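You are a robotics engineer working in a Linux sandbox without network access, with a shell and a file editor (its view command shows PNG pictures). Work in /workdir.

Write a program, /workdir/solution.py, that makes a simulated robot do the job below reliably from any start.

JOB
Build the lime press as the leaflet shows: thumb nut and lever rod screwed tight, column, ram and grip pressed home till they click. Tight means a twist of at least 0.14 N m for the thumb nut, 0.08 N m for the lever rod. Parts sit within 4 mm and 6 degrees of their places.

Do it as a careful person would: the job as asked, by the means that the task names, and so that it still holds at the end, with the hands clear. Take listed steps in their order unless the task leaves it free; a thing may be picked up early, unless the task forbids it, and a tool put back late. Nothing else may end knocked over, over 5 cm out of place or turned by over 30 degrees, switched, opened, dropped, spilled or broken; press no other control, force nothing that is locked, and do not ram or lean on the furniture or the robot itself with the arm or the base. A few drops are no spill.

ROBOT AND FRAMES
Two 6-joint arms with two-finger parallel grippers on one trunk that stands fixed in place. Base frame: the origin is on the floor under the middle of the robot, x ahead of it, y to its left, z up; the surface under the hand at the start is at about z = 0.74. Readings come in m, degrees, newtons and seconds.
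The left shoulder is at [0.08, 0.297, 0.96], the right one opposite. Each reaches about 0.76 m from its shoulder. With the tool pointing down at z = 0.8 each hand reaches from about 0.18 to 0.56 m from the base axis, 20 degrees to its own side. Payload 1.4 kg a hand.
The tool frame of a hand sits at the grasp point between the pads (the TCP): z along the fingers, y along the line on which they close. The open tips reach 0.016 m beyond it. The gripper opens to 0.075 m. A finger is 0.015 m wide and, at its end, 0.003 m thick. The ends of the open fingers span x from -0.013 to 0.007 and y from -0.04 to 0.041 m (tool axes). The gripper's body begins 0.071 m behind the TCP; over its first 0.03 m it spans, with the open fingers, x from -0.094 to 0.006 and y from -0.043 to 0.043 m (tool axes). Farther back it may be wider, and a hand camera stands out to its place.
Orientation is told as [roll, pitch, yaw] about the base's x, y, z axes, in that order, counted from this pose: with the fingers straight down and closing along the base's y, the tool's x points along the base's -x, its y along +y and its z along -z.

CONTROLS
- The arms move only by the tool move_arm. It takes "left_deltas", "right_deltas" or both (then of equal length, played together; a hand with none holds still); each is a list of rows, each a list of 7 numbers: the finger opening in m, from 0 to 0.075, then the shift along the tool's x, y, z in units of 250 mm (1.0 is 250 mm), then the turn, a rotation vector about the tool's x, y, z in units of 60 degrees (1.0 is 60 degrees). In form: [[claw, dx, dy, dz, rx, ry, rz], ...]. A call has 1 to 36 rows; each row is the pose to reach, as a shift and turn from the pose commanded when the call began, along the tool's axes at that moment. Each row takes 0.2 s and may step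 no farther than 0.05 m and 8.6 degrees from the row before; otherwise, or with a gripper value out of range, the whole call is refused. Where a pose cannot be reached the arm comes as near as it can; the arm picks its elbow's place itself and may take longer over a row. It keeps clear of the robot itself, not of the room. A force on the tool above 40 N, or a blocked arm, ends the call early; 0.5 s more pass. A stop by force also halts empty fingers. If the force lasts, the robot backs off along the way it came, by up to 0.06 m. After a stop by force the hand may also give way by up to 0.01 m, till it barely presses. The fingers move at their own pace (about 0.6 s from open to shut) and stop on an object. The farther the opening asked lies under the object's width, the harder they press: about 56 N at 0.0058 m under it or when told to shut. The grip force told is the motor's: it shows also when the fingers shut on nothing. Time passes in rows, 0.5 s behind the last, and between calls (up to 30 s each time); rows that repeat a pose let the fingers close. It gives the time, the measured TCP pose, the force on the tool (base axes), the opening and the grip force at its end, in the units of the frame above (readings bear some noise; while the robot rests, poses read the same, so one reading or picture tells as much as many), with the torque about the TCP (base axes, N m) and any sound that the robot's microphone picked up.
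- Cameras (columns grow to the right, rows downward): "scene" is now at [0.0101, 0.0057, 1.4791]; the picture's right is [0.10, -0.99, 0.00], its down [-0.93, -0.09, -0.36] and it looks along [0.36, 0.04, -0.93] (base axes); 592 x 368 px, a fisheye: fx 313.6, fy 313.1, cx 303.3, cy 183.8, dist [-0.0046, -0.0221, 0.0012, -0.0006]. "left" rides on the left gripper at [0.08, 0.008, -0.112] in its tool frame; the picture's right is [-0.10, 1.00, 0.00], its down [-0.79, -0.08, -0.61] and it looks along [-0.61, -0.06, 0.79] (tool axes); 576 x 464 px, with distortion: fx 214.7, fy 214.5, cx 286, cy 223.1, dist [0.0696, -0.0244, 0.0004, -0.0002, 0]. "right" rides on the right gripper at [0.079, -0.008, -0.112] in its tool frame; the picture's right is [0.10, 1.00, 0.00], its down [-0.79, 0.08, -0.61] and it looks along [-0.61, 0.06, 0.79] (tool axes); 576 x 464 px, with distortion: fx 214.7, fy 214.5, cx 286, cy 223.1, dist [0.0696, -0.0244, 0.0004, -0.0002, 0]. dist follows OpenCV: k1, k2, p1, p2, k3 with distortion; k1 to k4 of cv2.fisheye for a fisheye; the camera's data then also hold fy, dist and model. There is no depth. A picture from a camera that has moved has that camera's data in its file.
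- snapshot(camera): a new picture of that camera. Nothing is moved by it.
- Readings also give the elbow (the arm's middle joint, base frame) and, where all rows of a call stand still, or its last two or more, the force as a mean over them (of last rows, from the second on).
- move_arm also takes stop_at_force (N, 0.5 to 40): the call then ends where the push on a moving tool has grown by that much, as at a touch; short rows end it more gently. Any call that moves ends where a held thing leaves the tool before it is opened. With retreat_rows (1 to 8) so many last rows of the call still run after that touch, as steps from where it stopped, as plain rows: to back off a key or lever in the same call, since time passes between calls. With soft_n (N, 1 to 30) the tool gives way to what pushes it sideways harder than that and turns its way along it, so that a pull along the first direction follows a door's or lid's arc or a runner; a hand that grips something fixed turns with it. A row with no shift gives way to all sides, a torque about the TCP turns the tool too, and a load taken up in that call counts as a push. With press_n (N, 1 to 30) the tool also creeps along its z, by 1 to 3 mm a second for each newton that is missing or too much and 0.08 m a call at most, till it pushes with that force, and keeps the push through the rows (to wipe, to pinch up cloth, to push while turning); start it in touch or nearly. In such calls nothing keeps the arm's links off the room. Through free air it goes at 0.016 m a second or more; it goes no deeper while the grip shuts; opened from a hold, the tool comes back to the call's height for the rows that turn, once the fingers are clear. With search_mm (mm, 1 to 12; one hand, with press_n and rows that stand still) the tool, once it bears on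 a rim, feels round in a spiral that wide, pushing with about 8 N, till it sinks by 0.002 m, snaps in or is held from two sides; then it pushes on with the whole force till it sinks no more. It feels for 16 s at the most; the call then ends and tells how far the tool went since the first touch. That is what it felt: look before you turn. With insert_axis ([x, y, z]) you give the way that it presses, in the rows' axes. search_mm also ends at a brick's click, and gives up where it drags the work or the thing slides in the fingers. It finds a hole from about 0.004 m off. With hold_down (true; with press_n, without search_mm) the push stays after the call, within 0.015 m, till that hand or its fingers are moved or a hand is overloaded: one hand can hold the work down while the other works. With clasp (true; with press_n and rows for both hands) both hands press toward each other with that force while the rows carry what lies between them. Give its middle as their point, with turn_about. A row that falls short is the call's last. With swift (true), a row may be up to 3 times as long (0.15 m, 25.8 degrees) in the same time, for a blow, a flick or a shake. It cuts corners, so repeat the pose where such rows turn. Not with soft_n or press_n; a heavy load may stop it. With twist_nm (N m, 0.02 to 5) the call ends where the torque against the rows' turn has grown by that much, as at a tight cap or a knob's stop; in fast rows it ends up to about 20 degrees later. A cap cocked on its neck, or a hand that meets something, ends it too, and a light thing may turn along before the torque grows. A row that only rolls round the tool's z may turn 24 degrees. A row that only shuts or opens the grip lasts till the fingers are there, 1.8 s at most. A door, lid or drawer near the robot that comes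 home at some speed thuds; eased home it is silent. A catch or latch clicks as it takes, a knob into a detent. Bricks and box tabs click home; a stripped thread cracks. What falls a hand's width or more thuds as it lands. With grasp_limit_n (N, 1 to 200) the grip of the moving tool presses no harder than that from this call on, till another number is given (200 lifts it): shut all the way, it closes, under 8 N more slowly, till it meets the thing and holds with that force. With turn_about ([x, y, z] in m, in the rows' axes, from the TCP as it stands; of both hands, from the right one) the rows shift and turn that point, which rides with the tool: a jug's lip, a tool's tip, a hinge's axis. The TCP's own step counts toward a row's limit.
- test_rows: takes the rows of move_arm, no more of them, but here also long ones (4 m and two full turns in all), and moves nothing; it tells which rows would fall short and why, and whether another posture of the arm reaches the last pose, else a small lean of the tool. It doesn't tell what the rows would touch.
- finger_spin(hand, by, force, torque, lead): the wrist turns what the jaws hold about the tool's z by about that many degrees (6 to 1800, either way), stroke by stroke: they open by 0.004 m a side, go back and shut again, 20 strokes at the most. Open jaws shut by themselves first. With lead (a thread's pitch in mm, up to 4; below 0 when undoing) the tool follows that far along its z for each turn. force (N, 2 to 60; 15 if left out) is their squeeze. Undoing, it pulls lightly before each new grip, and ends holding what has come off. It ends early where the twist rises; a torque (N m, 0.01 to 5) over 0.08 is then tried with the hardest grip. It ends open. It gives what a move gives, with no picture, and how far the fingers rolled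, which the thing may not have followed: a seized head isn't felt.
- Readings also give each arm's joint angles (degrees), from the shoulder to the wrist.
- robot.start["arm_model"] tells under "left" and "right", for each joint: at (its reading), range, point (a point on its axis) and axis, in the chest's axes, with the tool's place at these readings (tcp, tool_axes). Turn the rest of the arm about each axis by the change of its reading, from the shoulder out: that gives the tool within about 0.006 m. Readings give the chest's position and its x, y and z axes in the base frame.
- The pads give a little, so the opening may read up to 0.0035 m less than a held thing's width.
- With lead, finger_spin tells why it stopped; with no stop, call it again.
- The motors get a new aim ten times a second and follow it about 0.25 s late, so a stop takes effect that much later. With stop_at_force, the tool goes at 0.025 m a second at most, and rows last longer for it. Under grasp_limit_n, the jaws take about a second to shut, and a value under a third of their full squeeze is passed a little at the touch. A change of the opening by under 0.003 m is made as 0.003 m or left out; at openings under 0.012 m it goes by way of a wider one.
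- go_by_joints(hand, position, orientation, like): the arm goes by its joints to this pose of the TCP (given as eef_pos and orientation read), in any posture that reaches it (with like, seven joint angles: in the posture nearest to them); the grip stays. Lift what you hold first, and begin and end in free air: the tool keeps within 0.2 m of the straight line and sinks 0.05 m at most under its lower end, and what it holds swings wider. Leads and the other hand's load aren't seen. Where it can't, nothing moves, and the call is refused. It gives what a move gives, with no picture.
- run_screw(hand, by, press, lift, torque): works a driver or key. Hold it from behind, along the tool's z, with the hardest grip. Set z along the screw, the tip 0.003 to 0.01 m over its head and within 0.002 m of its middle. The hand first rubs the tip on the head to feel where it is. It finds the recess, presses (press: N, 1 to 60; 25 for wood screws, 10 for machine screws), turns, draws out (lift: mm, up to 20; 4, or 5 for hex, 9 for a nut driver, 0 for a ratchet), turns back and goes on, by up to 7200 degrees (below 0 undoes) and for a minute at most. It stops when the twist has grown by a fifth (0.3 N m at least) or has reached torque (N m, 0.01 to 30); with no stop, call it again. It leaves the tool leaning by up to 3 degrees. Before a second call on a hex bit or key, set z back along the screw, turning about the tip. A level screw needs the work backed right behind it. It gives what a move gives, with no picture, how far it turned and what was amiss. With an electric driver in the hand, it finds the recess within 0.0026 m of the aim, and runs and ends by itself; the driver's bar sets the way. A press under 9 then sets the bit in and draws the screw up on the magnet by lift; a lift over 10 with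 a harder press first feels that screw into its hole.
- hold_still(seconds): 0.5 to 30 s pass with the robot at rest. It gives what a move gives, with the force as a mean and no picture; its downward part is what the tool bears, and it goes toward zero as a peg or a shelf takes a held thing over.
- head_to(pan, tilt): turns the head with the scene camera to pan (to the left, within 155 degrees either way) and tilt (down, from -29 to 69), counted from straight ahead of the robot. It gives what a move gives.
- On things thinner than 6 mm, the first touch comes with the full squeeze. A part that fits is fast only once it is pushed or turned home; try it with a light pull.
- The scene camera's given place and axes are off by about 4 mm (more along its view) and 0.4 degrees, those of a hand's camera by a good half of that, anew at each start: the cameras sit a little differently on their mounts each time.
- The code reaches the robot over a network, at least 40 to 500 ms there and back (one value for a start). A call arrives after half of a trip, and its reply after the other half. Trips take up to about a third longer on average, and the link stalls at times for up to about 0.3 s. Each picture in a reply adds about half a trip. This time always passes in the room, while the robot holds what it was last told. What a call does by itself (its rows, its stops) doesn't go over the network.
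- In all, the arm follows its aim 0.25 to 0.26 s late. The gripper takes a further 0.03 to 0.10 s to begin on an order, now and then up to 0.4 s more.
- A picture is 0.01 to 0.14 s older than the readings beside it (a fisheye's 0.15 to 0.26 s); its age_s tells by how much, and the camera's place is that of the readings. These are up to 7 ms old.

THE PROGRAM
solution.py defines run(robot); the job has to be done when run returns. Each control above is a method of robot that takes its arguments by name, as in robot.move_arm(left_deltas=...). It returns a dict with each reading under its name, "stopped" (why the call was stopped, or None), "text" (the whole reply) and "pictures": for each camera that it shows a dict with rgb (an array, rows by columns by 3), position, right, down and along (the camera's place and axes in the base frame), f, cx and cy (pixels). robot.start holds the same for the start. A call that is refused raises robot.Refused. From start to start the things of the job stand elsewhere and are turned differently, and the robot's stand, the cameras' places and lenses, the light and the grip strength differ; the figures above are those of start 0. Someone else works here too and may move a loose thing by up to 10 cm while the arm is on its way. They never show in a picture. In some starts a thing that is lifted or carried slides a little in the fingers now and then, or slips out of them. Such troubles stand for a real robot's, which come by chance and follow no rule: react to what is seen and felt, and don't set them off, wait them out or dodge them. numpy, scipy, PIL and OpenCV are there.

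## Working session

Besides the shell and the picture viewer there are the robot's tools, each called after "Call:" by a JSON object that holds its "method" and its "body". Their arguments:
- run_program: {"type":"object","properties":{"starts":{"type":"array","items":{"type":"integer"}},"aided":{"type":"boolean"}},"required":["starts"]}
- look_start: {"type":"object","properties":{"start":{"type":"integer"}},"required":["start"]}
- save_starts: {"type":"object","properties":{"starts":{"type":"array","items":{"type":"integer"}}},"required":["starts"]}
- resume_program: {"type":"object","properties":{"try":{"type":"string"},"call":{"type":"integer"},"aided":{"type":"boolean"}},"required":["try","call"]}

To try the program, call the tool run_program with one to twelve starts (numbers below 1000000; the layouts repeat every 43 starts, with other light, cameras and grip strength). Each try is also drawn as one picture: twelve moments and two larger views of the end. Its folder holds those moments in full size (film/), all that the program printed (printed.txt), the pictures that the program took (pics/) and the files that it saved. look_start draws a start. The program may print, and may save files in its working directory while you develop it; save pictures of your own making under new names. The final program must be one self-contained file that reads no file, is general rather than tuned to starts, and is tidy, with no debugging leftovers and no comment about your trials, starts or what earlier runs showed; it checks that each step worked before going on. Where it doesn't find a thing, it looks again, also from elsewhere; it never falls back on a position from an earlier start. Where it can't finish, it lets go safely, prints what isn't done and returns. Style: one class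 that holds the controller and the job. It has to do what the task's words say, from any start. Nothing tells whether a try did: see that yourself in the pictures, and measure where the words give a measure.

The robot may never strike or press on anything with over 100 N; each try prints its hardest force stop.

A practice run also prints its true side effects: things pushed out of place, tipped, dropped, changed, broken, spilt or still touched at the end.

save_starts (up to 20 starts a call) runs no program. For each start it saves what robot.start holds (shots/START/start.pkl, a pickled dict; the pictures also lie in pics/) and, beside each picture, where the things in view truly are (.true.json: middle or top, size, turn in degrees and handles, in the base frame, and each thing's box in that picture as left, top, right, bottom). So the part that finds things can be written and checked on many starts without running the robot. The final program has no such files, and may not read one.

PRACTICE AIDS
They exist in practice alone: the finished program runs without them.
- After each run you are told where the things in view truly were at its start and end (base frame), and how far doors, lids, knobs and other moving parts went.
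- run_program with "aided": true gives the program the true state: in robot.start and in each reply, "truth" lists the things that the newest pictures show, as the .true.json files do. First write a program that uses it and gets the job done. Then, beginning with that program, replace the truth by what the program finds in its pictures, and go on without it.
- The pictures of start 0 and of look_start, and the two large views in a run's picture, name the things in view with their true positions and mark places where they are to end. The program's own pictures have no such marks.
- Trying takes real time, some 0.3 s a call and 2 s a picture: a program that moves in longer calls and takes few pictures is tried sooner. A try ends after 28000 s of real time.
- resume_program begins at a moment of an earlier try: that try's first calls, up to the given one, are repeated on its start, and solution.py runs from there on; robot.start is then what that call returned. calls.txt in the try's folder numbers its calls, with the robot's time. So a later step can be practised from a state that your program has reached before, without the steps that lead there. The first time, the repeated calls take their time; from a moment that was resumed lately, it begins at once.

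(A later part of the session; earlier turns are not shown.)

```bash
cd /workdir && wc -l src/*.py && cat src/e_job.py
```

```text
   181 src/a_geo.py
   288 src/b_shapes.py
   314 src/c_vision.py
   502 src/d_job.py
   198 src/e_find.py
   653 src/e_job.py
     4 src/z_run.py
  2140 total

    # -------------------------------------------------------------- choosing how to hold a part

    def holds(self, name):
        """The ways to hold a part, each with the tool's pose in the part's frame; a lying part takes shallow ones."""
        spec, found, lying = PARTS[name], [], tilt_of(self.things[name]) > 0.3
        grasps = [(*each[:5], depth * MM) for each in spec.grasps for depth in (9, 12.5)] if lying else spec.grasps
        for (k, (x, y, z, floor, width, depth)), pitch, azimuth in itertools.product(
                enumerate(grasps), PITCHES + FROM_BELOW * int(lying), range(0, 360, 90 if spec.symmetry else 15)):
            tool = tool_pose((x, y, z), azimuth * DEG, pitch * DEG) @ pose((MM, 0, -depth))
            tool[2, 3] += max(0, floor - apply(tool, finger_slices(0)[0, 0])[:, 2].min())
            if fits_in_hand(SHAPES[name], tool, width + 0.002):
                found.append(Record(tool=tool, square=tool, width=width, opening=min(OPEN, width + 0.02),
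                                    kind=(k, pitch, azimuth if spec.symmetry == 1 else 0), cost=0.05 * k + 4 * abs(x)))
        return found

    def askew(self, name, holds, skews):
        """The holds with the tool tilted and turned; the part lines up with the fingers as they shut."""
        up, found = self.things[name][2, :3], []
        holds = [hold for hold in holds if abs(up @ hold.tool[:3, 1]) < 0.45 and up @ hold.tool[:3, 2] < 0.3]
        for hold, (tilt, turn) in itertools.product(holds, skews):
            pivot, size = apply(hold.tool, (0, 0, 8 * MM)), np.hypot(1.5 * tilt, turn)
            skew = rotation(turn * DEG * up) @ rotation(tilt * DEG * np.cross(up, hold.tool[:3, 1]))
            grasp = Record(**vars(hold))
            grasp.tool, grasp.cost = pose(pivot, skew) @ pose(-pivot) @ hold.tool, hold.cost + size / 20
            grasp.opening = min(OPEN, hold.opening + 0.4 * MM * size)
            if fits_in_hand(SHAPES[name], grasp.tool, grasp.opening - 0.008):
                found.append(grasp)
        return found

    def rate(self, arm, name, holds, place, lift):
        """How well each hold can reach a part at this place from above; minus infinity if it cannot."""
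        tools = np.repeat(place @ np.reshape([hold.tool for hold in holds], (-1, 1, 4, 4)), 4, 1)
        tools[..., 2, 3] += lift * np.array([0, 0.3, 0.6, 1])
        sensible = (np.abs(tools[:, 0, 2, 1]) < 0.45) & (tools[:, 0, 2, 2] < 0.3)
        room, scores = np.full((2, len(holds)), -np.inf)
        room[sensible] = leeway(self.solve(arm, tools[sensible])).min(1)
        for opening in {hold.opening for hold in holds}:
            good = (room > 3 * DEG) & np.array([hold.opening == opening for hold in holds])
            if good.any():
                q = self.solve(arm, tools[good])
                gap = self.clearance(arm, q.reshape(-1, 6), opening, without=[name], table=False, alone=True)
                gap = gap.reshape(-1, 4).min(1)
                centres, radii = self.balls(arm, q[:, 0], OPEN)
                over = centres[..., 2] - TABLE - np.where(radii > 7.5 * MM, 8 * MM, MM) - radii
                cramped = np.maximum(3 * MM - gap, -2 * over.min(1)) / MM
                worth = np.minimum(room[good] / (25 * DEG), 1) + np.minimum(gap / 0.02, 1)
                scores[good] = np.select([cramped < 0, cramped < 6], [worth, worth - 3 - 0.5 * cramped], -np.inf)
        lean = np.arctan2(-tools[:, 0, 2, 0], -tools[:, 0, 2, 2]) / DEG
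        for side, tool in self.mishaps:
            alike = np.einsum("nij,ij->n", tools[:, 0, :3, :3], tool[:3, :3]) > 1 + 2 * np.cos(25 * DEG)
            scores -= 0.5 * (side == arm.side) * alike * (norm(tools[:, 0, :3, 3] - tool[:3, 3]) < 0.1)
        return scores - np.abs(lean - 25) / 90 - 2 * np.abs(tools[:, 0, 2, 1]) - [hold.cost for hold in holds]

    def seat(self, name):
        """Where a part belongs, given where its mate has come to sit."""
        spec = PARTS[name]
        if spec.mate not in self.built:
            return self.things["base"] @ spec.seat
        return self.things[spec.mate] @ inv(PARTS[spec.mate].seat) @ spec.seat

    def dropped_in(self, name):
        """Where a part comes to rest if it is let go in its mate."""
        return self.seat(name) @ pose((PARTS[name].catch * (not self.snapped) + max(0, self.unscrewed[name])) * UP)

    def ratings(self, name, holds, place, lift=LIFT):
        return [self.rate(arm, name, holds, place, lift) for arm in self.arms.values()]

    def pair(self, grasps, takes, holds, gives):
        """The best arm for a move and its holds at both ends, from their ratings."""
        best = Record(score=-np.inf, stop=None)
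        for arm, first, second in zip(self.arms.values(), takes, gives):
            best_of_kind = {holds[k].kind: k for k in np.argsort(second)}
            for take in np.flatnonzero(np.isfinite(first)):
                give = best_of_kind[grasps[take].kind]
                score = first[take] + second[give] + min(first[take], second[give])
                if score > best.score:
                    best = Record(score=score, stop=None, arm=arm, take=grasps[take], give=holds[give])
        return best

    def free_spots(self, name):
        """Places on the table with room around them, the best first."""
        base = self.things["base"]
        spots = bench_grid(self.bench, 0.03)[2:-2, 2:-2].reshape(-1, 3) + 0.005 * UP
        spots = spots[(spots[:, 0] > 0.27) & (spots[:, 0] < 0.52)]
        bodies = self.bodies(set(self.things) - {name}) + self.clutter
        room = np.min([distance(form.solids, apply(inv(T), spots)) for form, T in bodies], 0)
        worth = np.minimum(room, 0.14) - 0.15 * norm(spots[:, :2] - (0.36, np.clip(base[1, 3], -0.05, 0.05)))
        chosen = []
        for k in np.argsort(-worth):
            if room[k] > norm(SHAPES[name].size[:2]) / 2 + 0.015 and all(norm(spots[k] - s) > 0.08 for s in chosen):
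                chosen.append(spots[k])
        return chosen[:8]

    def lift(self, name):
        """How far a part has to rise to be well clear of what it stands in."""
        return 0.045 + SOCKETS[name] if name in self.racked else LIFT

    def foreseen(self, name, holds, place, lift=LIFT):
        """The ratings of holds as they will be at a part's turn, with the parts before it built in."""
        things = self.things
        before = itertools.takewhile(lambda other: other != name, PARTS)
        self.things = {**things, **{other: self.seat(other) for other in before if other not in self.built}}
        ratings = self.ratings(name, holds, place, lift)
        self.things = things
        return ratings

    def stops(self, name):
        """Poses on the table in which to let go of a part, with those that it tips into: as it is, or more upright."""
        form, symmetry, source = SHAPES[name], PARTS[name].symmetry, self.things[name]
        downs = [(-source[2, :3], -source[2, :3])]
        for rest in resting_poses(form, symmetry)[name in (*IN_HOLDER, "grip"):]:
            if 0.3 < tilt_of(source) - tilt_of(rest) < 3:
                downs += [(down, -rest[2, :3]) for down in slants(form, -rest[2, :3], -source[2, :3])]
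        turns = range(0, 360 if tilt_of(source) > 0.3 else 360 // symmetry if symmetry else 1, 30)
        places = [upright(*spot[:2], 0, turn * DEG) for spot in self.free_spots(name) for turn in turns]
        return [Record(pose=T @ laid(form, down), rest=T @ laid(form, rest), cost=1.5 + 4 * norm(down - rest))
                for T in places for down, rest in downs]

    def onward(self, name, holds, gives):
        """The ratings of holds at the seat, raised for those that reach a stop from where it can be reached."""
        ratings = [gives]
        for stop in self.stops(name):
            score = self.pair(holds, self.foreseen(name, holds, stop.rest), holds, gives).score - stop.cost
            if np.isfinite(score):
                ratings.append(np.minimum(self.ratings(name, holds, stop.pose), score / 2) - 1.2)
        return np.max(ratings, 0)

    def way(self, name, grasps, takes, holds, gives, best):
        """The best move, or a better one that leads to a stop on the table."""
        kinds = {grasps[k].kind for k in np.nonzero(np.isfinite(takes))[1]}
        usable = [hold for hold in holds if hold.kind in kinds]
        for stop in self.stops(name) if best.score < 2.6 and usable and name not in self.racked else ():
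            first = self.pair(grasps, takes, usable, self.ratings(name, usable, stop.pose))
            if first.score + 1 - stop.cost > best.score:
                then = self.pair(holds, self.foreseen(name, holds, stop.rest), holds, gives)
                first.score, first.stop = min(first.score + 1, then.score) - stop.cost, stop
                best = max(best, first, key=lambda way: way.score)
        return best

    def plan(self, name, early=False):
        """How to move a part next: to its seat, or else to a place on the table from where that can be done.

        early plans for a part whose turn has not come, and gives None if it can stay where it is till then.
        """
        holds, source = self.holds(name), self.things[name]
        gives = self.foreseen(name, holds, self.seat(name), PARTS[name].clear + 0.025)
        if name == "column":  # It can slide far in the fingers, so height to spare is worth having.
            gives = np.maximum(np.array(gives) - 0.6, self.ratings(name, holds, self.seat(name), 0.105))
        for skews in (SKEWS[:1], SKEWS):
            grasps = self.askew(name, holds, skews)
            takes = self.foreseen(name, grasps, source, self.lift(name))
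            direct = self.pair(grasps, takes, holds, gives)
            if early and np.max(takes, initial=0) > 1:
                return None
            if early:
                best = self.way(name, grasps, self.ratings(name, grasps, source), holds, gives, direct)
                return best if best.stop and best.score > POOR else None
            best = self.way(name, grasps, takes, holds, gives, direct)
            if best.score > POOR or name in self.racked:
                return best
        return self.way(name, grasps, takes, holds, self.onward(name, holds, gives), best)

    # -------------------------------------------------------------- taking a part

    def grasp(self, arm, name, hold):
        """Comes down on a part from above and shuts the fingers on it."""
        goal = self.things[name] @ hold.tool
        self.handled.add(name)
        self.slide(arm, shifted(goal, (LIFT - 0.01) * UP))
        self.slide(arm, shifted(goal, MM * UP), learn=True)
        self.settle(arm, goal, within=0.8 * MM)
        if self.strain(arm) > TOUCH and norm((self.tool(arm) - goal)[:3, 3]) > 3.5 * MM:
            raise self.lose(name, f"the fingers do not get round the {name}")
        self.set_fingers(arm, 0.0, grasp_limit_n=PARTS[name].squeeze)
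        if abs(self.width(arm) - hold.width + MM) > 4.5 * MM:
            if self.width(arm) < 3 * MM and name not in self.racked:
                del self.things[name]
            raise self.lose(name, f"the fingers missed the {name}")
        source = self.things.pop(name)
        taken = twist(untwist(inv(self.tool(arm)) @ goal) * [1, 0, 1, 0, 1, 0]) @ inv(hold.square)
        arm.held = Record(name=name, pose=taken, taken=taken, cov=IN_HAND, width=self.width(arm), source=source,
                          posture=arm.q, lift=self.lift(name), racked=self.racked.pop(name, None), troubles=0)
        deep = PARTS[name].entry - 4 * MM
        arm.held.entered = self.is_over_seat(arm) and self.height(arm) < deep > 8 * MM

    def take(self, name, plan):
        """Picks a part up as planned; does not if a close look shows it elsewhere, or if it slides in the fingers."""
        arm, expected = plan.arm, self.things[name] @ plan.take.tool
        self.park(self.other(arm))
        arm.opening = plan.take.opening
        self.travel(arm, shifted(expected, LIFT * UP))
        self.sight_part(arm, name)
        change = untwist(inv(expected) @ self.things[name] @ plan.take.tool)
        if norm(change[:3]) > 12 * MM or norm(change[3:]) > 7 * DEG:
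            return False
        self.grasp(arm, name, plan.take)
        held = arm.held
        if held.entered:
            return True
        held.pose = held.taken = held.taken @ plan.take.square @ inv(plan.give.tool)
        self.raise_load(arm, held.source[2, 3] + held.lift)
        if held.racked is None and norm((held.pose - held.taken)[:3, 3]) > 0.012:
            self.put_back(arm)
            return False
        return True

    def raise_load(self, arm, level):
        """Lifts the held part straight up till a look shows it at this level."""
        for _ in range(3):
            rise = level - (self.tool(arm) @ arm.held.pose)[2, 3]
            if rise < 0.01:
                break
            self.slide(arm, shifted(self.tool(arm), rise * UP), learn=True)
            seen = self.check_hold(arm, [self.look(arm)], {})
            if seen.slid:
                arm.held.pose, arm.held.cov = seen.pose, 0.3 * SLID
        arm.held.width = self.width(arm)

    def check_hold(self, arm, views, doubts, touching=False):
        """Measures the held part as it was and as if it had slid in the fingers; gives the likeliest result."""
        held, tool = arm.held, self.tool(arm)
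        name, before, trust = held.name, held.pose, 0.1 / len(views)
        sinking = tool[:3, :3].T @ -UP * (1, 0, 1)
        guesses = [(before, held.cov + 0.15 * IN_HAND, trust), (held.taken, IN_HAND, 0.6 * trust)]
        guesses += [(shifted(before, depth * sinking), SLID, 0) for depth in np.arange(0, 0.05, 0.008)
                    if is_pinched(SHAPES[name], shifted(before, (depth - 4 * MM) * sinking), self.width(arm))]
        results = []
        for held.pose, cov, bonus in guesses:
            seen = self.measure(views, tool, {name: cov, **doubts}, arm if touching else None)
            seen.pose, seen.slid = inv(seen.places[arm.side]) @ seen.places[name], not bonus
            results.append(seen)
            seen.worth = np.mean([(this.share + this.across) / 2 * min(1, 1.3 * this.count / max(first.count, 1))
                                  for this, first in zip(seen.fits[name], results[0].fits[name])])
            off = (seen.places[name] - self.seat(name))[:3, 3]
            sunk = norm(off[:2]) < 0.015 and off[2] < -3 * MM
            possible = seen.worth > 0.35 and not sunk and is_pinched(SHAPES[name], seen.pose, self.width(arm))
            seen.rank = seen.worth + bonus if bonus or possible else 0
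        held.pose = before
        return max(results, key=lambda seen: seen.rank)

    def back_off(self, arm, far):
        """Moves the hand up, or else back along its fingers, as steeply as the arm reaches."""
        tool = self.tool(arm)
< truncated lines 253-366 >
... hover, 0.004)
        self.settle(arm, hover, (hover @ arm.held.pose)[:3, 3], 0.5 * MM)
        self.drive(arm, np.linspace(arm.q, self.dipped(arm.q, self.height(arm) - entry + 4.5 * MM), 5)[1:])

    def stir(self, arm, aside, radius, force=2.5):
        """Spirals out and back with a light push, so that a part that stands on a rim finds the opening."""
        tool = shifted(self.over_seat(arm, min(PARTS[arm.held.name].entry, self.height(arm))), aside)
        turn = np.linspace(0, 1, 28)[1:]
        reach = radius * np.minimum(0.3 + turn, 6 * (1 - turn))
        path = self.solve(arm, np.array([shifted(tool, r * np.array([np.cos(a), np.sin(a), 0]))
                                         for r, a in zip(reach, 6 * np.pi * turn)]))
        self.drive(arm, path, self.push(arm, force, arm.q))

    def sinks(self, arm):
        """Whether a light push takes the held part well into a deep mate."""
        spec = PARTS[arm.held.name]
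        if spec.entry - spec.thread < 0.012:
            return False
        if spec.entry - self.height(arm) < 4 * MM:
            self.press(arm, 3.5)
        return spec.entry - self.height(arm) > 5.5 * MM

    def has_entered(self, arm, depth):
        """Whether a look shows the held part this deep in the mouth of its mate."""
        trim = arm.trim
        self.sight_load(arm, touching=True)
        entered = PARTS[arm.held.name].entry - self.height(arm) > depth
        arm.trim = arm.trim if entered else trim
        return entered

    def enter(self, arm):
        """Feels the held part into the mouth of its mate."""
        spec = PARTS[arm.held.name]
        for attempt in range(7):
            aside = np.r_[self.random.normal(0, 0.4 * MM * max(0, attempt - 1), 2), 0]
            self.probe(arm, aside)
            if self.sinks(arm):
                return
            if spec.entry < 0.012 and self.has_entered(arm, 3 * MM):
                return
            self.stir(arm, aside, (3 + min(attempt, 2)) * MM)
            if self.sinks(arm) or self.has_entered(arm, 2 * MM if attempt and spec.entry < 0.012 else 3 * MM):
                return
            self.slide(arm, self.over_seat(arm, spec.entry + 6 * MM), 0.004)
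            self.sight_load(arm)
        raise Trouble(f"the {arm.held.name} does not find its way in")

    def choose_turn(self, arm):
        """Of the ways in which the held part fits its seat, settles on the one that the arm now reaches best."""
        held, spec = arm.held, PARTS[arm.held.name]
        turns = [upright(0, 0, 0, a * DEG) for a in range(0, 360, 360 // spec.symmetry if spec.symmetry else 15)]
        holds = [Record(tool=inv(held.pose @ T), opening=min(OPEN, held.width + 0.02), cost=0) for T in turns]
        turn = turns[np.argmax(self.rate(arm, held.name, holds, self.seat(held.name), spec.clear + 0.025))]
        held.pose, held.taken = held.pose @ turn, held.taken @ turn

    def bring(self, arm):
        """Carries the held part over its mate and measures both."""
        spec = PARTS[arm.held.name]
        self.choose_turn(arm)
        self.travel(arm, self.over_seat(arm, spec.clear + 0.025))
        for _ in range(3):
            self.watch(self.other(arm), apply(self.seat(arm.held.name), (spec.clear + 0.015) * UP))
            if self.sight_load(arm):
                break
        else:
            raise Trouble(f"the {arm.held.name} does not show in the hand as it should")
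        self.slide(arm, self.over_seat(arm, spec.clear + 0.009), 0.005, learn=True)
        self.sight_load(arm)
        if spec.clear > spec.entry:
            self.slide(arm, self.over_seat(arm, spec.entry + 0.006), 0.005)

    def lower(self, arm):
        """Slides the entered part down to its seat, its catch or its thread, easing it where it sticks."""
        spec, force = PARTS[arm.held.name], 1.5
        rest = spec.catch + spec.thread
        for _ in range(16):
            height = self.height(arm)
            if height < rest + (1.5 if force < 5 else 4) * MM:
                return
            if force > 7:
                self.sight_load(arm, touching=True)
                self.slide(arm, self.over_seat(arm, max(rest, self.height(arm)) + 2 * MM), 0.004)
                self.stir(arm, 0, 2.5 * MM, 3.5)
                force = 3
                continue
            goal = max(rest, height - (0.012 if spec.entry - height < 0.025 else 0.03))
            self.slide(arm, self.over_seat(arm, goal), 0.006, push=self.push(arm, force, arm.q))
            force += 0.6 * max(0, self.height(arm) - goal) / MM
        if rest or self.height(arm) > 0.02:
            raise Trouble(f"the {arm.held.name} does not slide down")

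    def centre(self, arm):
        """Brings a lowered part that has much play in its mate onto the axis of the press."""
        place = self.things["base"] @ PARTS[arm.held.name].seat @ pose(2 * MM * UP)
        for _ in range(4):
            self.slide(arm, place @ inv(arm.held.pose), 0.004)
            self.settle(arm, place @ inv(arm.held.pose), place[:3, 3])
            self.sight_load(arm)
            if norm((self.tool(arm) @ arm.held.pose - place)[:2, 3]) < MM:
                return

    def click(self, arm):
        """Presses the held part home, harder each time, till it snaps in."""
        self.set_fingers(arm, 0.0, grasp_limit_n=200)
        for force in (9, 14, 19, 24, 30):
            if self.snapped:
                break
            self.press(arm, force)
        self.press(arm, 0)
        if not self.snapped:
            raise Trouble(f"the {arm.held.name} does not click")

    # -------------------------------------------------------------- screwing

    def swung(self, arm, angles, height):
        """Joint angles with the held part over its seat, turned about its axis by each of these angles."""
        seat = self.seat(arm.held.name)
        return self.solve(arm, np.array([seat @ upright(0, 0, height, a) @ inv(arm.held.pose) for a in angles]))

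    def swing_room(self, arm):
        """How far the hand can turn with the part to either side."""
        angles = np.arange(-70, 71, 5) * DEG
        q = self.swung(arm, angles, 0.002)
        good = leeway(q) > 8 * DEG
        good[good] = self.clearance(arm, q[good], arm.held.width + 0.014, without=["column", "gear head"]) > 0.006
        middle = len(angles) // 2
        below, above = np.argmin(np.r_[good[middle - 1::-1], False]), np.argmin(np.r_[good[middle + 1:], False])
        return angles[middle - below], angles[middle + above]

    def turn_of(self, arm):
        return yaw_of(inv(self.seat(arm.held.name)) @ self.tool(arm) @ arm.held.pose)

    def swing(self, arm, goal, force=0):
        """Turns the hand about the part's axis; gives the twist that it feels against tightening."""
        start, height = self.turn_of(arm), max(0, self.unscrewed[arm.held.name])
        path = self.swung(arm, np.linspace(start, goal, 2 + int(abs(goal - start) / (6 * DEG)))[1:], height)
        self.drive(arm, path, np.array([self.push(arm, force, q) for q in path]))
        return self.reply[arm.side + "_moment"][2]

    def regrip(self, arm, angle, squeeze):
        """Lets go of a screw, turns back and takes it anew."""
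        self.set_fingers(arm, arm.held.width + 0.014)
        self.swing(arm, angle)
        goal = self.tool(arm, self.swung(arm, [angle], max(0, self.unscrewed[arm.held.name]))[0])
        if norm(self.tool(arm)[:3, 3] - goal[:3, 3]) > 2 * MM:
            bias = arm.bias.copy()
            self.settle(arm, goal, within=1.2 * MM)
            arm.bias = bias
        self.set_fingers(arm, 0.0, grasp_limit_n=squeeze)
        if abs(self.width(arm) - arm.held.width) > 3.5 * MM:
            raise Trouble(f"the fingers lost the {arm.held.name}")

    def wind(self, arm, goal):
        """Turns the gripped screw on, with a light push till its thread has taken; gives the twist felt."""
        name, start = arm.held.name, self.turn_of(arm)
        felt = self.swing(arm, goal, 1.5 * (PARTS[name].thread - self.unscrewed[name] < LEAD * np.pi))
        self.unscrewed[name] -= LEAD * (start - self.turn_of(arm))
        return felt

    def screw(self, arm):
        """Runs the entered part down its thread stroke by stroke, near the end in small steps, till it is tight."""
        name, spec = arm.held.name, PARTS[arm.held.name]
        low, high = self.swing_room(arm)
        idle, felt = [IDLE_TWIST] * 3, [0] * 25
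        self.unscrewed[name] = max(self.unscrewed[name], 0)
        while self.unscrewed[name] > -6 * np.pi * LEAD:
            rising, strokes_end = felt[-1] > 0.07, self.unscrewed[name] / LEAD - (high - low)
            if self.turn_of(arm) < low + 3 * DEG:
                self.regrip(arm, high, 200 if rising or strokes_end < 70 * DEG else 25)
            step = 3 * DEG if rising else 8 * DEG if strokes_end < 50 * DEG else np.pi
            felt.append(self.wind(arm, max(low, self.turn_of(arm) - step)) - np.median(idle))
            if not rising and felt[-1] < 0.07:
                idle.append(felt[-1] + np.median(idle))
            if min(felt[-2:]) > 2.5 * spec.tight or np.percentile(felt[-25:], 10) > spec.tight:
                return
        raise Trouble(f"the {name} does not get tight")

    # -------------------------------------------------------------- building

    def is_seated(self, arm, name):
        """Measures a part that was let go on the press and tells whether it sits in its place."""
        spec, form, seat = PARTS[name], SHAPES[name], self.things["base"] @ PARTS[name].seat
        doubt = spread(np.array([1.5, 1.5, 2.5]), np.array([3.5, 3.5, 1 if spec.symmetry else 0.01]))
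        for attempt in range(3):
            for watcher in (arm, self.other(arm)) if attempt else ():
                self.watch(watcher, apply(seat, form.middle))
            views, tries = self.pictures(arm), []
            for self.things[name] in (seat, self.things[name]):
                tries.append(self.measure(views, seat, {name: doubt}))
            seen = max(tries, key=lambda seen: sum(each.share for each in seen.fits[name]))
            off = apply(seen.places[name], form.skin) - apply(seat, form.skin)
            centred = norm(off.mean(0)[:2]) < (2.4 if name == "dome" else 5) * MM
            if name in seen.found and centred and abs(off[:, 2].max()) < 3.5 * MM:
                self.believe({**seen.places, name: self.within_play(name, seen.places[name])})
                return True
        self.things[name] = shifted(seat, np.maximum(off.mean(0), (-1, -1, 0)))
        return False

    def install(self, name):
        """Brings a part into its seat, makes it fast if it clicks or screws, and lets go."""
        spec = PARTS[name]
        if "base" in self.lost:
            self.search("base")
        arm = next((arm for arm in self.arms.values() if arm.held), None) or self.fetch(name)
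        if not arm.held.entered:
            self.bring(arm)
            self.enter(arm)
            arm.held.entered = True
        self.lower(arm)
        if name == "dome":
            self.centre(arm)
        if spec.catch:
            self.click(arm)
        if spec.thread:
            self.screw(arm)
        self.release(arm, self.tool(arm) @ arm.held.pose, 0.05)
        if not self.is_seated(arm, name):
            if not (spec.catch or spec.thread):
                raise Trouble(f"the {name} does not sit in its place")
            self.things[name] = self.seat(name)
        self.built[name], self.snapped = inv(self.things["base"]) @ self.things[name], False

    def check_grip(self, arm):
        """Shuts the fingers on what they should hold; opens them if that is gone, or if they hold nothing."""
        held = arm.held
        if held:
            self.set_fingers(arm, 0.0, grasp_limit_n=PARTS[held.name].squeeze)
        if held and self.width(arm) < min(held.width / 2, 7 * MM):
            self.things[held.name] = self.dropped_in(held.name) if self.is_over_seat(arm) else held.source
            arm.held = None
            if not held.entered:
                self.lost.add(held.name)
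        if not arm.held and not arm.opening:
            self.set_fingers(arm, min(OPEN, (held.width if held else self.width(arm)) + 0.02))

    def recover(self, arm):
        """Brings an arm into a safe state after trouble; after the second with one hold, it gives that hold up."""
        self.mishaps.append((arm.side, self.tool(arm)))
        self.check_grip(arm)
        held = arm.held
        if held:
            held.troubles += 1
        if held and held.entered:
            with contextlib.suppress(Trouble):
                self.sight_load(arm, touching=True)
            spec, height = PARTS[held.name], self.height(arm)
            if "base" in self.lost or held.troubles > 1 and height < spec.catch + spec.thread + 4 * MM:
                self.release(arm, self.dropped_in(held.name))
            elif held.troubles > 2 and height < spec.entry - 8 * MM:
                self.release(arm, self.tool(arm) @ held.pose)
            elif held.troubles > 1:
                self.slide(arm, self.over_seat(arm, spec.clear + 0.02), 0.006)
                held.entered = False
            return
        if self.clearance(arm, arm.q[None], load=self.load(arm))[0] < 0.012 or self.strain(arm) > TOUCH:
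            self.back_off(arm, 0.045)
        if held and held.troubles > 1 and held.racked is None:
            self.put_back(arm)
            self.lost.add(held.name)

    def persist(self, step, *arguments):
        """Tries a step several times, putting things in order after each failure."""
        for tries_left in range(7, -1, -1):
            try:
                return step(*arguments)
            except (Trouble, self.robot.Refused) as trouble:
                if not tries_left:
                    raise
                print("Trouble:", trouble)
                for arm in self.arms.values():
                    with contextlib.suppress(Trouble, self.robot.Refused):
                        self.recover(arm)

    def leave(self, arm):
        """Lets go of what the hand still holds, where it cannot fall, and clears the way."""
        self.check_grip(arm)
        if arm.held and arm.held.entered:
            self.release(arm, self.tool(arm) @ arm.held.pose)
        elif arm.held:
            self.put_back(arm)
        self.park(arm)

    def build(self):
        """Does the whole job, or tells what is left of it."""
        try:
            self.survey()
            for name in PARTS:
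                if name not in self.racked:
                    self.persist(self.fetch, name, True)
            for name in PARTS:
                self.persist(self.install, name)
        except (Trouble, self.robot.Refused) as trouble:
            print(f"Giving up, because {trouble}. Not fitted:", ", ".join(n for n in PARTS if n not in self.built))
        for arm in self.arms.values():
            with contextlib.suppress(Trouble, self.robot.Refused):
                self.persist(self.leave, arm)
```

```bash
cd /workdir && sed -n 250,368p src/e_job.py
```

```text
        """Lets go of the held part, which is at this place, and rises."""
        held, arm.held = arm.held, None
        self.things[held.name] = place
        self.set_fingers(arm, min(OPEN, held.width + 0.018))
        self.back_off(arm, lift)

    def put_down(self, arm, goal, place, lift=LIFT):
        """Lowers the tool toward a pose till the held part stands at its place, and lets go."""
        self.travel(arm, shifted(goal, lift * UP))
        self.slide(arm, shifted(goal, (lift - 0.02) * UP), learn=True)
        self.settle(arm, shifted(goal, (lift - 0.02) * UP), within=MM)
        for height in np.arange(lift - 0.025, -0.008, -0.005):
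            self.slide(arm, shifted(goal, height * UP), 0.003)
            if self.strain(arm) > 0.75 * TOUCH:
                break
        self.release(arm, place)

    def put_back(self, arm):
        """Sets the held part down where it was taken."""
        held, arm.trim = arm.held, np.eye(4)
        slip = np.eye(4) if held.racked is None else held.taken @ inv(held.pose)
        self.put_down(arm, self.tool(arm, held.posture) @ slip, held.source, held.lift)
        if held.racked is not None:
            self.racked[held.name] = held.racked

    def fetch(self, name, early=False):
        """Takes a part in a hold that also reaches its seat, setting it down and taking it anew if need be."""
        for _ in range(6):
            if self.carrier(name) in self.lost:
                self.search(self.carrier(name))
            plan = self.plan(name, early)
            if plan is None:
                return None
            if not np.isfinite(plan.score):
                raise self.lose(name, f"neither hand can bring the {name} to its place")
            if self.take(name, plan):
                if plan.stop is None:
                    return plan.arm
                self.put_down(plan.arm, plan.stop.pose @ inv(plan.arm.held.pose), plan.stop.rest)
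                if not np.allclose(plan.stop.pose, plan.stop.rest):
                    self.lost.add(name)
        raise Trouble(f"the {name} cannot be brought into a good hold")

    # -------------------------------------------------------------- fitting a part

    def watch(self, watcher, point):
        """Brings the free hand's camera to a new place from where it sees a point across the other's view."""
        arm = self.other(watcher)
        choices = self.viewpoints(watcher, point, (0.2, 0.25, 0.31, 0.38), (35, 50, 65))
        if not len(choices):
            return
        eyes = (self.tool(watcher, choices) @ watcher.mount)[:, :3, 3] - point
        own = (self.tool(arm) @ arm.mount)[:3, 3] - point
        worth = np.abs(eyes[:, 0] * own[1] - eyes[:, 1] * own[0]) / norm(eyes) ** 1.5 / norm(own[:2])
        stack = point + np.linspace(0, 0.03, 4)[:, None] * UP
        for k, eye in enumerate(eyes + point):
            covered = [hidden(form.solids, apply(inv(T), stack), apply(inv(T), eye), 4 * MM)
                       for form, T in self.bodies() if distance(form.solids, apply(inv(T), point)) > 0.012]
            worth[k] *= (1 - 0.7 * np.any(covered, 0).mean()) * min(1, norm(choices[k] - watcher.q) / (20 * DEG))
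        watcher.opening = OPEN
        for k in np.argsort(-worth)[:3]:
            try:
                self.travel(watcher, self.tool(watcher, choices[k]))
                watcher.watching = True
                return
            except Trouble:
                continue

    def pictures(self, arm):
        """Pictures from this hand, and from the other if it watches."""
        return [self.look(camera) for camera in [arm] + [self.other(arm)] * self.other(arm).watching]

    def sight_load(self, arm, touching=False):
        """Measures the held part and its mate; tells whether the pictures bear the result out."""
        held, mate, doubts = arm.held, PARTS[arm.held.name].mate, {}
        if mate not in ("base", "column"):
            play = spread(np.array([0.4, 0.4, 0.2]), np.array([0.3, 0.3, 0.5 if PARTS[mate].symmetry else 0.01]))
            doubts[mate] = carried(play, inv(self.tool(arm)) @ self.things[mate])
        seen = self.check_hold(arm, self.pictures(arm), doubts, touching)
        if "base" not in seen.found and sum(each.count for each in seen.fits["base"]) > 200:
            raise self.lose("base", "the base is not where it was")
        self.believe(seen.places)
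        held.cov = seen.doubts[held.name]
        return seen.worth > 0.33

    def height(self, arm):
        """How far the held part is above its seat."""
        return (self.tool(arm) @ arm.held.pose)[2, 3] - self.seat(arm.held.name)[2, 3]

    def is_over_seat(self, arm):
        return norm((self.tool(arm) @ arm.held.pose - self.seat(arm.held.name))[:2, 3]) < 0.015

    def over_seat(self, arm, height):
        """The tool's pose with the held part this high above its seat."""
        return self.seat(arm.held.name) @ pose(height * UP) @ inv(arm.held.pose)

    def press(self, arm, force, rows=3):
        """Pushes down with this force, without moving aside."""
        push = self.push(arm, force, arm.q)
        arm.heading = np.clip(push / arm.friction, -1, 1) * [0, 1, 1, 0, 0, 0]
        goal = self.holding(arm, arm.q) + push + arm.heading * arm.friction
        self.send(arm, [*np.linspace(arm.aim, goal, rows + 1)[1:], goal])

    def probe(self, arm, aside):
        """Sets the held part down at its mate's mouth."""
        entry = PARTS[arm.held.name].entry
        entering = self.solve(arm, shifted(self.over_seat(arm, entry), aside))
        hover = self.tool(arm, self.dipped(entering, -3.5 * MM))
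        self.slide(arm, hover, 0.004)
        self.settle(arm, hover, (hover @ arm.held.pose)[:3, 3], 0.5 * MM)
        self.drive(arm, np.linspace(arm.q, self.dipped(arm.q, self.height(arm) - entry + 4.5 * MM), 5)[1:])

    def stir(self, arm, aside, radius, force=2.5):
        """Spirals out and back with a light push, so that a part that stands on a rim finds the opening."""
        tool = shifted(self.over_seat(arm, min(PARTS[arm.held.name].entry, self.height(arm))), aside)
        turn = np.linspace(0, 1, 28)[1:]
        reach = radius * np.minimum(0.3 + turn, 6 * (1 - turn))
        path = self.solve(arm, np.array([shifted(tool, r * np.array([np.cos(a), np.sin(a), 0]))
                                         for r, a in zip(reach, 6 * np.pi * turn)]))
```

```bash
cd /workdir && cat src/e_find.py; for s in 138 142; do sed -n 28,50p runs/033_start$s/log.txt | cut -c1-200; done
```

```text
    # -------------------------------------------------------------- finding things

    def overview(self, pan=0):
        """A picture of the table from the head, with the arms blocked out."""
        if abs(self.reply["head pan, tilt"] - np.array([pan, 58])).max() > 1:
            self.take_reply(self.robot.head_to(pan=pan, tilt=58))
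            self.take_reply(self.robot.hold_still(seconds=0.5))
        view = make_view(self.robot.snapshot(camera="scene")["pictures"]["scene"])
        for arm in self.arms.values():
            block_out_hand(view, self.tool(arm), self.width(arm))
        return view

    def traces(self, view, name):
        """The open table in a picture, and the patches of a thing's material on it that nothing else explains."""
        known = self.bodies(set(self.things) - set(self.group(name)) - self.lost)
        shown = open_table(view, self.bench, [*known, (TRUNK, np.eye(4))])
        if shown.mean() < 0.03:
            return 0 * shown, []
        return shown, patches(materials(view, self.bench)[MATERIAL[name]] & shown)

    def guesses(self, view, name):
        """The poses in which a thing best explains its traces; if it was handled, toppled ones too."""
        form, symmetry = SHAPES[name], PARTS[name].symmetry if name in PARTS else 1
        rests = resting_poses(form, symmetry)
        usual = rests[name == "grip"]
        rests = rests if name in self.handled else [usual]
        (shown, traces), found = self.traces(view, name), []
        for patch, rest in itertools.product(traces, rests):
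            span = 360 if abs(rest[2, 2]) < 0.99 else 360 // symmetry if symmetry else 1
            odds = UPTURNED.get(name, 0) * (rest[2, 2] < -0.5) - 0.1 * (rest is not usual)
            trials = [(*overlay(view, patch, shown, form, upright(0, 0, 0, yaw * DEG) @ rest, MATERIAL[name]), yaw)
                      for yaw in range(0, span, 10)]
            for _ in range(3 if rest is usual else 12):
                overlap, T, yaw = max(trials, key=lambda trial: trial[0], default=(0, None, 0))
                if overlap + odds > 0.25 and (name != "holder" or T[:3, 0] @ (T - self.bench)[:3, 3] > 0):
                    found.append(Record(overlap=overlap + odds, odds=odds, pose=T))
                trials = [trial for trial in trials if abs(wrap(trial[2] - yaw, span)) > 25]
        return sorted(found, key=lambda guess: -guess.overlap)[:12 * len(rests)]

    def resting_doubt(self, name, T, mm):
        """Covariance for a thing that can only shift and turn on the table, or lean in a socket."""
        spins = name not in PARTS or PARTS[name].symmetry or abs(T[2, 2]) < 0.99
        lean = 0.01 if is_on_table(SHAPES[name], T) else 3
        return spread(np.array([mm, mm, 0.1]), np.array([lean, lean, 1.5 * mm if spins else 0.01]))

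    def confirm(self, name, T, views):
        """Refines a pose in the hand pictures that show it best; gives it with the share of its edges found."""
        form, others = SHAPES[name], self.bodies(set(self.things) - set(self.group(name)))
        rays = [view.pose[:3, 3] - apply(T, form.middle) for view in views]
        worth = [len(visible_edges(view, [(form, T)], others)) * abs(ray[2]) ** 0.5 / norm(ray) ** 1.5
                 for view, ray in zip(views, rays)]
        cov, shares = self.resting_doubt(name, T, 6), []
        for k in np.argsort(worth)[::-1][:4]:
            frame, prior = pose(apply(T, form.middle)), cov + spread(1.3, 0.1)
            bodies = [(SHAPES[each], T @ at) for each, at in self.group(name).items()]
            seen = fit(views[k], bodies, frame, prior, others)
            if seen.count >= 30:
                gain = cov @ np.linalg.inv(prior)
                T = nudged(T, frame, gain @ seen.step)
                cov = cov - gain @ (prior - np.linalg.inv(seen.info + np.linalg.inv(prior))) @ gain.T
                shares.append(seen.share)
        return Record(pose=T, share=sum(shares) / max(len(shares), min(2, len(views))))

    def best_guess(self, name, guesses, views):
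        """The guess that edges and traces in the hand pictures bear out best; its pose is None if none is good."""
        best, form, material = Record(score=0.6, pose=None, sure=False), SHAPES[name], MATERIAL[name]
        traces = [(view, *self.traces(view, name)) for view in views]
        stands = self.bodies({"base", "holder"} - {name} - self.lost)
        for guess in guesses if views else ():
            seen = self.confirm(name, guess.pose, views)
            cover = np.clip(coverage(traces, form, seen.pose, material), min(guess.overlap, 0.6), 0.9)
            seen.score = seen.share + 0.5 * cover + 0.3 * guess.odds
            seen.sure = seen.share + 0.5 * cover > SURE[material]
            gap = least_gap(apply(seen.pose, form.skin)[None], 0, stands)[0] * is_on_table(form, seen.pose)
            if seen.score > best.score and seen.share > 0.22 and cover > 0.35 and gap > -5 * MM:
                best = seen
        return best

    def group(self, name):
        """The things that move along with this one, and their places on it."""
        return {name: np.eye(4), **{"holder": self.racked, "base": self.built}.get(name, {})}

    def carrier(self, name):
        return "holder" if name in self.racked else name

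    def lose(self, name, why):
        """Notes that a thing has to be searched for; gives the trouble to raise."""
        self.lost.add(self.carrier(name))
        return Trouble(why)

    def note(self, name, T):
        """Records where a thing is, if that is known."""
        if T is not None:
            self.things.update({each: T @ at for each, at in self.group(name).items()})

    def survey(self):
        """Finds the base, calibrates both arms on it and finds all the parts."""
        for arm in self.arms.values():
            self.find_fingers(arm, self.robot.start["pictures"][arm.side])
            self.anchor(arm)
            self.slide(arm, tool_pose((*self.tool(arm)[:2, 3], 1.05), 0, 30 * DEG), 0.03)
        for arm in self.arms.values():
            self.park(arm)
        for pan in (0, 15, -15):
            view = self.overview(pan)
            base = find_base(view)
            if base is not None:
                break
        else:
            raise Trouble("the base is nowhere to be seen")
        self.bench = self.things["base"] = base
        self.note("leaflet", find_leaflet(view, base))
        for guess in self.guesses(view, "holder")[:1]:
            self.note("holder", guess.pose)
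        self.clutter, pictures = [(NEIGHBOURS, base), (shape([box(400, 450, 0, 40, 140, 40)]), base)], []
        for arm in self.arms.values():
            pictures += self.calibrate(arm)
            self.park(arm)
        view = self.overview(pan)
        for name in LOOSE:
            best = self.best_guess(name, self.guesses(view, name), pictures)
            self.note(name, best.pose)
            if not best.sure:
                self.persist(self.search, name)
        self.clutter.pop()

    def peek(self, point):
        """Pictures of a point from each free hand that gets there."""
        views = []
        for arm in (arm for arm in self.arms.values() if not arm.held):
            choices = self.viewpoints(arm, point, (0.24, 0.3, 0.38), (-15, 0, 15, 30, 45, 60))
            eyes = (self.tool(arm, choices) @ arm.mount)[:, :3, 3] - point if len(choices) else np.zeros((0, 3))
            for k in np.argsort(-eyes[:, 2] / norm(eyes) ** 2)[:3]:
                try:
                    arm.opening = OPEN
                    self.travel(arm, self.tool(arm, choices[k]))
                except Trouble:
                    continue
                views.append(self.look(arm))
                self.park(arm)
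                break
        return views

    def haunts(self, name, unlikely):
        """Where a lost thing may be apart from the bare table: at its last place, in the holder or in its seat."""
        places = [self.things[name]] if name in self.things else []
        if name in IN_HOLDER:
            places.append(self.things["holder"] @ IN_HOLDER[name])
        if unlikely and name in PARTS and len(self.built) == list(PARTS).index(name):
            places.append(self.dropped_in(name))
        return [Record(overlap=0.4 if is_on_table(SHAPES[name], T) else 0.55, odds=0, pose=T) for T in places]

    def search(self, name):
        """Looks for a thing from the head, then from near by at each likely spot, and at last all over the table."""
        for arm in self.arms.values():
            self.park(arm)
        best, middle = self.best_guess(name, [], []), SHAPES[name].middle
        for pan in (0, 12, -12):
            guesses, spots = self.guesses(self.overview(pan), name), []
            guesses = sorted(guesses + self.haunts(name, pan != 0), key=lambda guess: -guess.overlap)
            sweep = apply(self.bench, [(x, 0.3 * np.sign(pan), 0) for x in (0.12, -0.1)])
            for k, spot in enumerate([*(apply(guess.pose, middle) for guess in guesses), *sweep]):
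                if best.sure or len(spots) > 5 or k >= len(guesses) and best.pose is not None:
                    break
                if any(norm(spot - other) < 0.08 for other in spots):
                    continue
                spots.append(spot)
                views = self.peek(spot)
                near = guesses + [guess for view in views for guess in self.guesses(view, name)]
                near = [guess for guess in near if norm(apply(guess.pose, middle) - spot) < 0.18]
                best = max(best, self.best_guess(name, near, views), key=lambda guess: guess.score)
            if best.pose is not None:
                break
        else:
            self.lost |= {each for each in LOOSE if MATERIAL[each] == MATERIAL[name]} - set(self.built)
            raise Trouble(f"the {name} is nowhere to be seen")
        self.note(name, best.pose)
        self.lost.discard(name)
        if name in IN_HOLDER and norm((self.things["holder"] @ IN_HOLDER[name] - best.pose)[:3, 3]) < 0.012:
            self.racked[name] = inv(self.things["holder"]) @ best.pose

    def sight_part(self, arm, name):
        """Measures a resting part, and the hand against it, from close by."""
        view, loose = self.look(arm), self.carrier(name)
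        T, tries = self.things[loose], []
        frame = pose(apply(T, SHAPES[loose].middle))
        doubts = {loose: self.resting_doubt(loose, T, 4) + spread(np.array([0, 0, 1.5]), 0.3)}
        play = spread(np.array([1, 1, 0.3]), 1.5 if name in self.handled else 0.3)
        doubts.setdefault(name, carried(play, inv(frame) @ self.things[name]))
        for turn in (0, 30, -30) if name == "sleeve" else (0, 180) if tilt_of(T) > 1 else (0,):
            self.note(loose, nudged(T, frame, np.r_[np.zeros(5), turn * DEG]))
            tries.append(self.measure([view], frame, doubts))
        self.note(loose, T)
        seen = max(tries, key=lambda seen: seen.fits[loose][0].share)
        if seen.fits[loose][0].share < RECOGNISED[MATERIAL[loose]]:
            raise self.lose(name, f"the {loose} is not where it was")
        self.believe(seen.places)
    log('   search', name, s.robot.n, s.error(name)); s.save('search'); super().search(name); log('   found', s.error(name), 'tilt %.0f' % (tilt_of(s.things[name]) / DEG), 'true tilt', s.robot.truth.g
                                                                        ~~~~~~~~~~~~~~^^^^^^
  File "solution.py", line 1455, in search
    near = guesses + [guess for view in views for guess in self.guesses(view, name)]
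                                                           ~~~~~~~~~~~~^^^^^^^^^^^^
  File "solution.py", line 1317, in guesses
    trials = [(*overlay(view, patch, shown, form, upright(0, 0, 0, yaw * DEG) @ rest, MATERIAL[name]), yaw)
                ~~~~~~~^^^^^^^^^^^^^^^^^^^^^^^^^^^^^^^^^^^^^^^^^^^^^^^^^^^^^^^^^^^^^^^^^^^^^^^^^^^^^^
  File "solution.py", line 765, in overlay
    common, seen = (cv2.matchTemplate(window.astype(np.float32), mask[v:v + h, u:u + w].astype(np.float32),
    ^^^^^^^^^^^^
  File "solution.py", line 765, in <genexpr>
    common, seen = (cv2.matchTemplate(window.astype(np.float32), mask[v:v + h, u:u + w].astype(np.float32),
                    ~~~~~~~~~~~~~~~~~^^^^^^^^^^^^^^^^^^^^^^^^^^^^^^^^^^^^^^^^^^^^^^^^^^^^^^^^^^^^^^^^^^^^^^
                                      cv2.TM_CCORR) for window in windows)
                                      ^^^^^^^^^^^^^
cv2.error: OpenCV(4.12.0) /io/opencv/modules/imgproc/src/templmatch.cpp:587: error: (-215:Assertion failed) corr.rows <= img.rows + templ.rows - 1 && corr.cols <= img.cols + templ.cols - 1 in function


#### fetch only strainer
--- strainer  left (0, 25, 0) score 5.0 stop None cpu 0.4 t 211.4
   part 68 strainer error [-1.0 -0.1 0.7] -> [-0.2 1.7 0.3] P62/371 st66/100
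!!! trouble 82 INJECTED lift strainer z 56
    arm = next((arm for arm in self.arms.values() if arm.held), None) or self.fetch(name)
                                                                         ~~~~~~~~~~^^^^^^
  File "solution.py", line 1762, in fetch
    self.search(self.carrier(name))
    ~~~~~~~~~~~^^^^^^^^^^^^^^^^^^^^
  File "solution.py", line 2230, in search
    log('   search', name, s.robot.n, s.error(name)); s.save('search'); super().search(name); log('   found', s.error(name), 'tilt %.0f' % (tilt_of(s.things[name]) / DEG), 'true tilt', s.robot.truth.g
                                                                        ~~~~~~~~~~~~~~^^^^^^
  File "solution.py", line 1455, in search
    near = guesses + [guess for view in views for guess in self.guesses(view, name)]
                                                           ~~~~~~~~~~~~^^^^^^^^^^^^
  File "solution.py", line 1317, in guesses
    trials = [(*overlay(view, patch, shown, form, upright(0, 0, 0, yaw * DEG) @ rest, MATERIAL[name]), yaw)
                ~~~~~~~^^^^^^^^^^^^^^^^^^^^^^^^^^^^^^^^^^^^^^^^^^^^^^^^^^^^^^^^^^^^^^^^^^^^^^^^^^^^^^
  File "solution.py", line 765, in overlay
    common, seen = (cv2.matchTemplate(window.astype(np.float32), mask[v:v + h, u:u + w].astype(np.float32),
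    ^^^^^^^^^^^^
  File "solution.py", line 765, in <genexpr>
    common, seen = (cv2.matchTemplate(window.astype(np.float32), mask[v:v + h, u:u + w].astype(np.float32),
                    ~~~~~~~~~~~~~~~~~^^^^^^^^^^^^^^^^^^^^^^^^^^^^^^^^^^^^^^^^^^^^^^^^^^^^^^^^^^^^^^^^^^^^^^
                                      cv2.TM_CCORR) for window in windows)
                                      ^^^^^^^^^^^^^
cv2.error: OpenCV(4.12.0) /io/opencv/modules/imgproc/src/templmatch.cpp:587: error: (-215:Assertion failed) corr.rows <= img.rows + templ.rows - 1 && corr.cols <= img.cols + templ.cols - 1 in function
```

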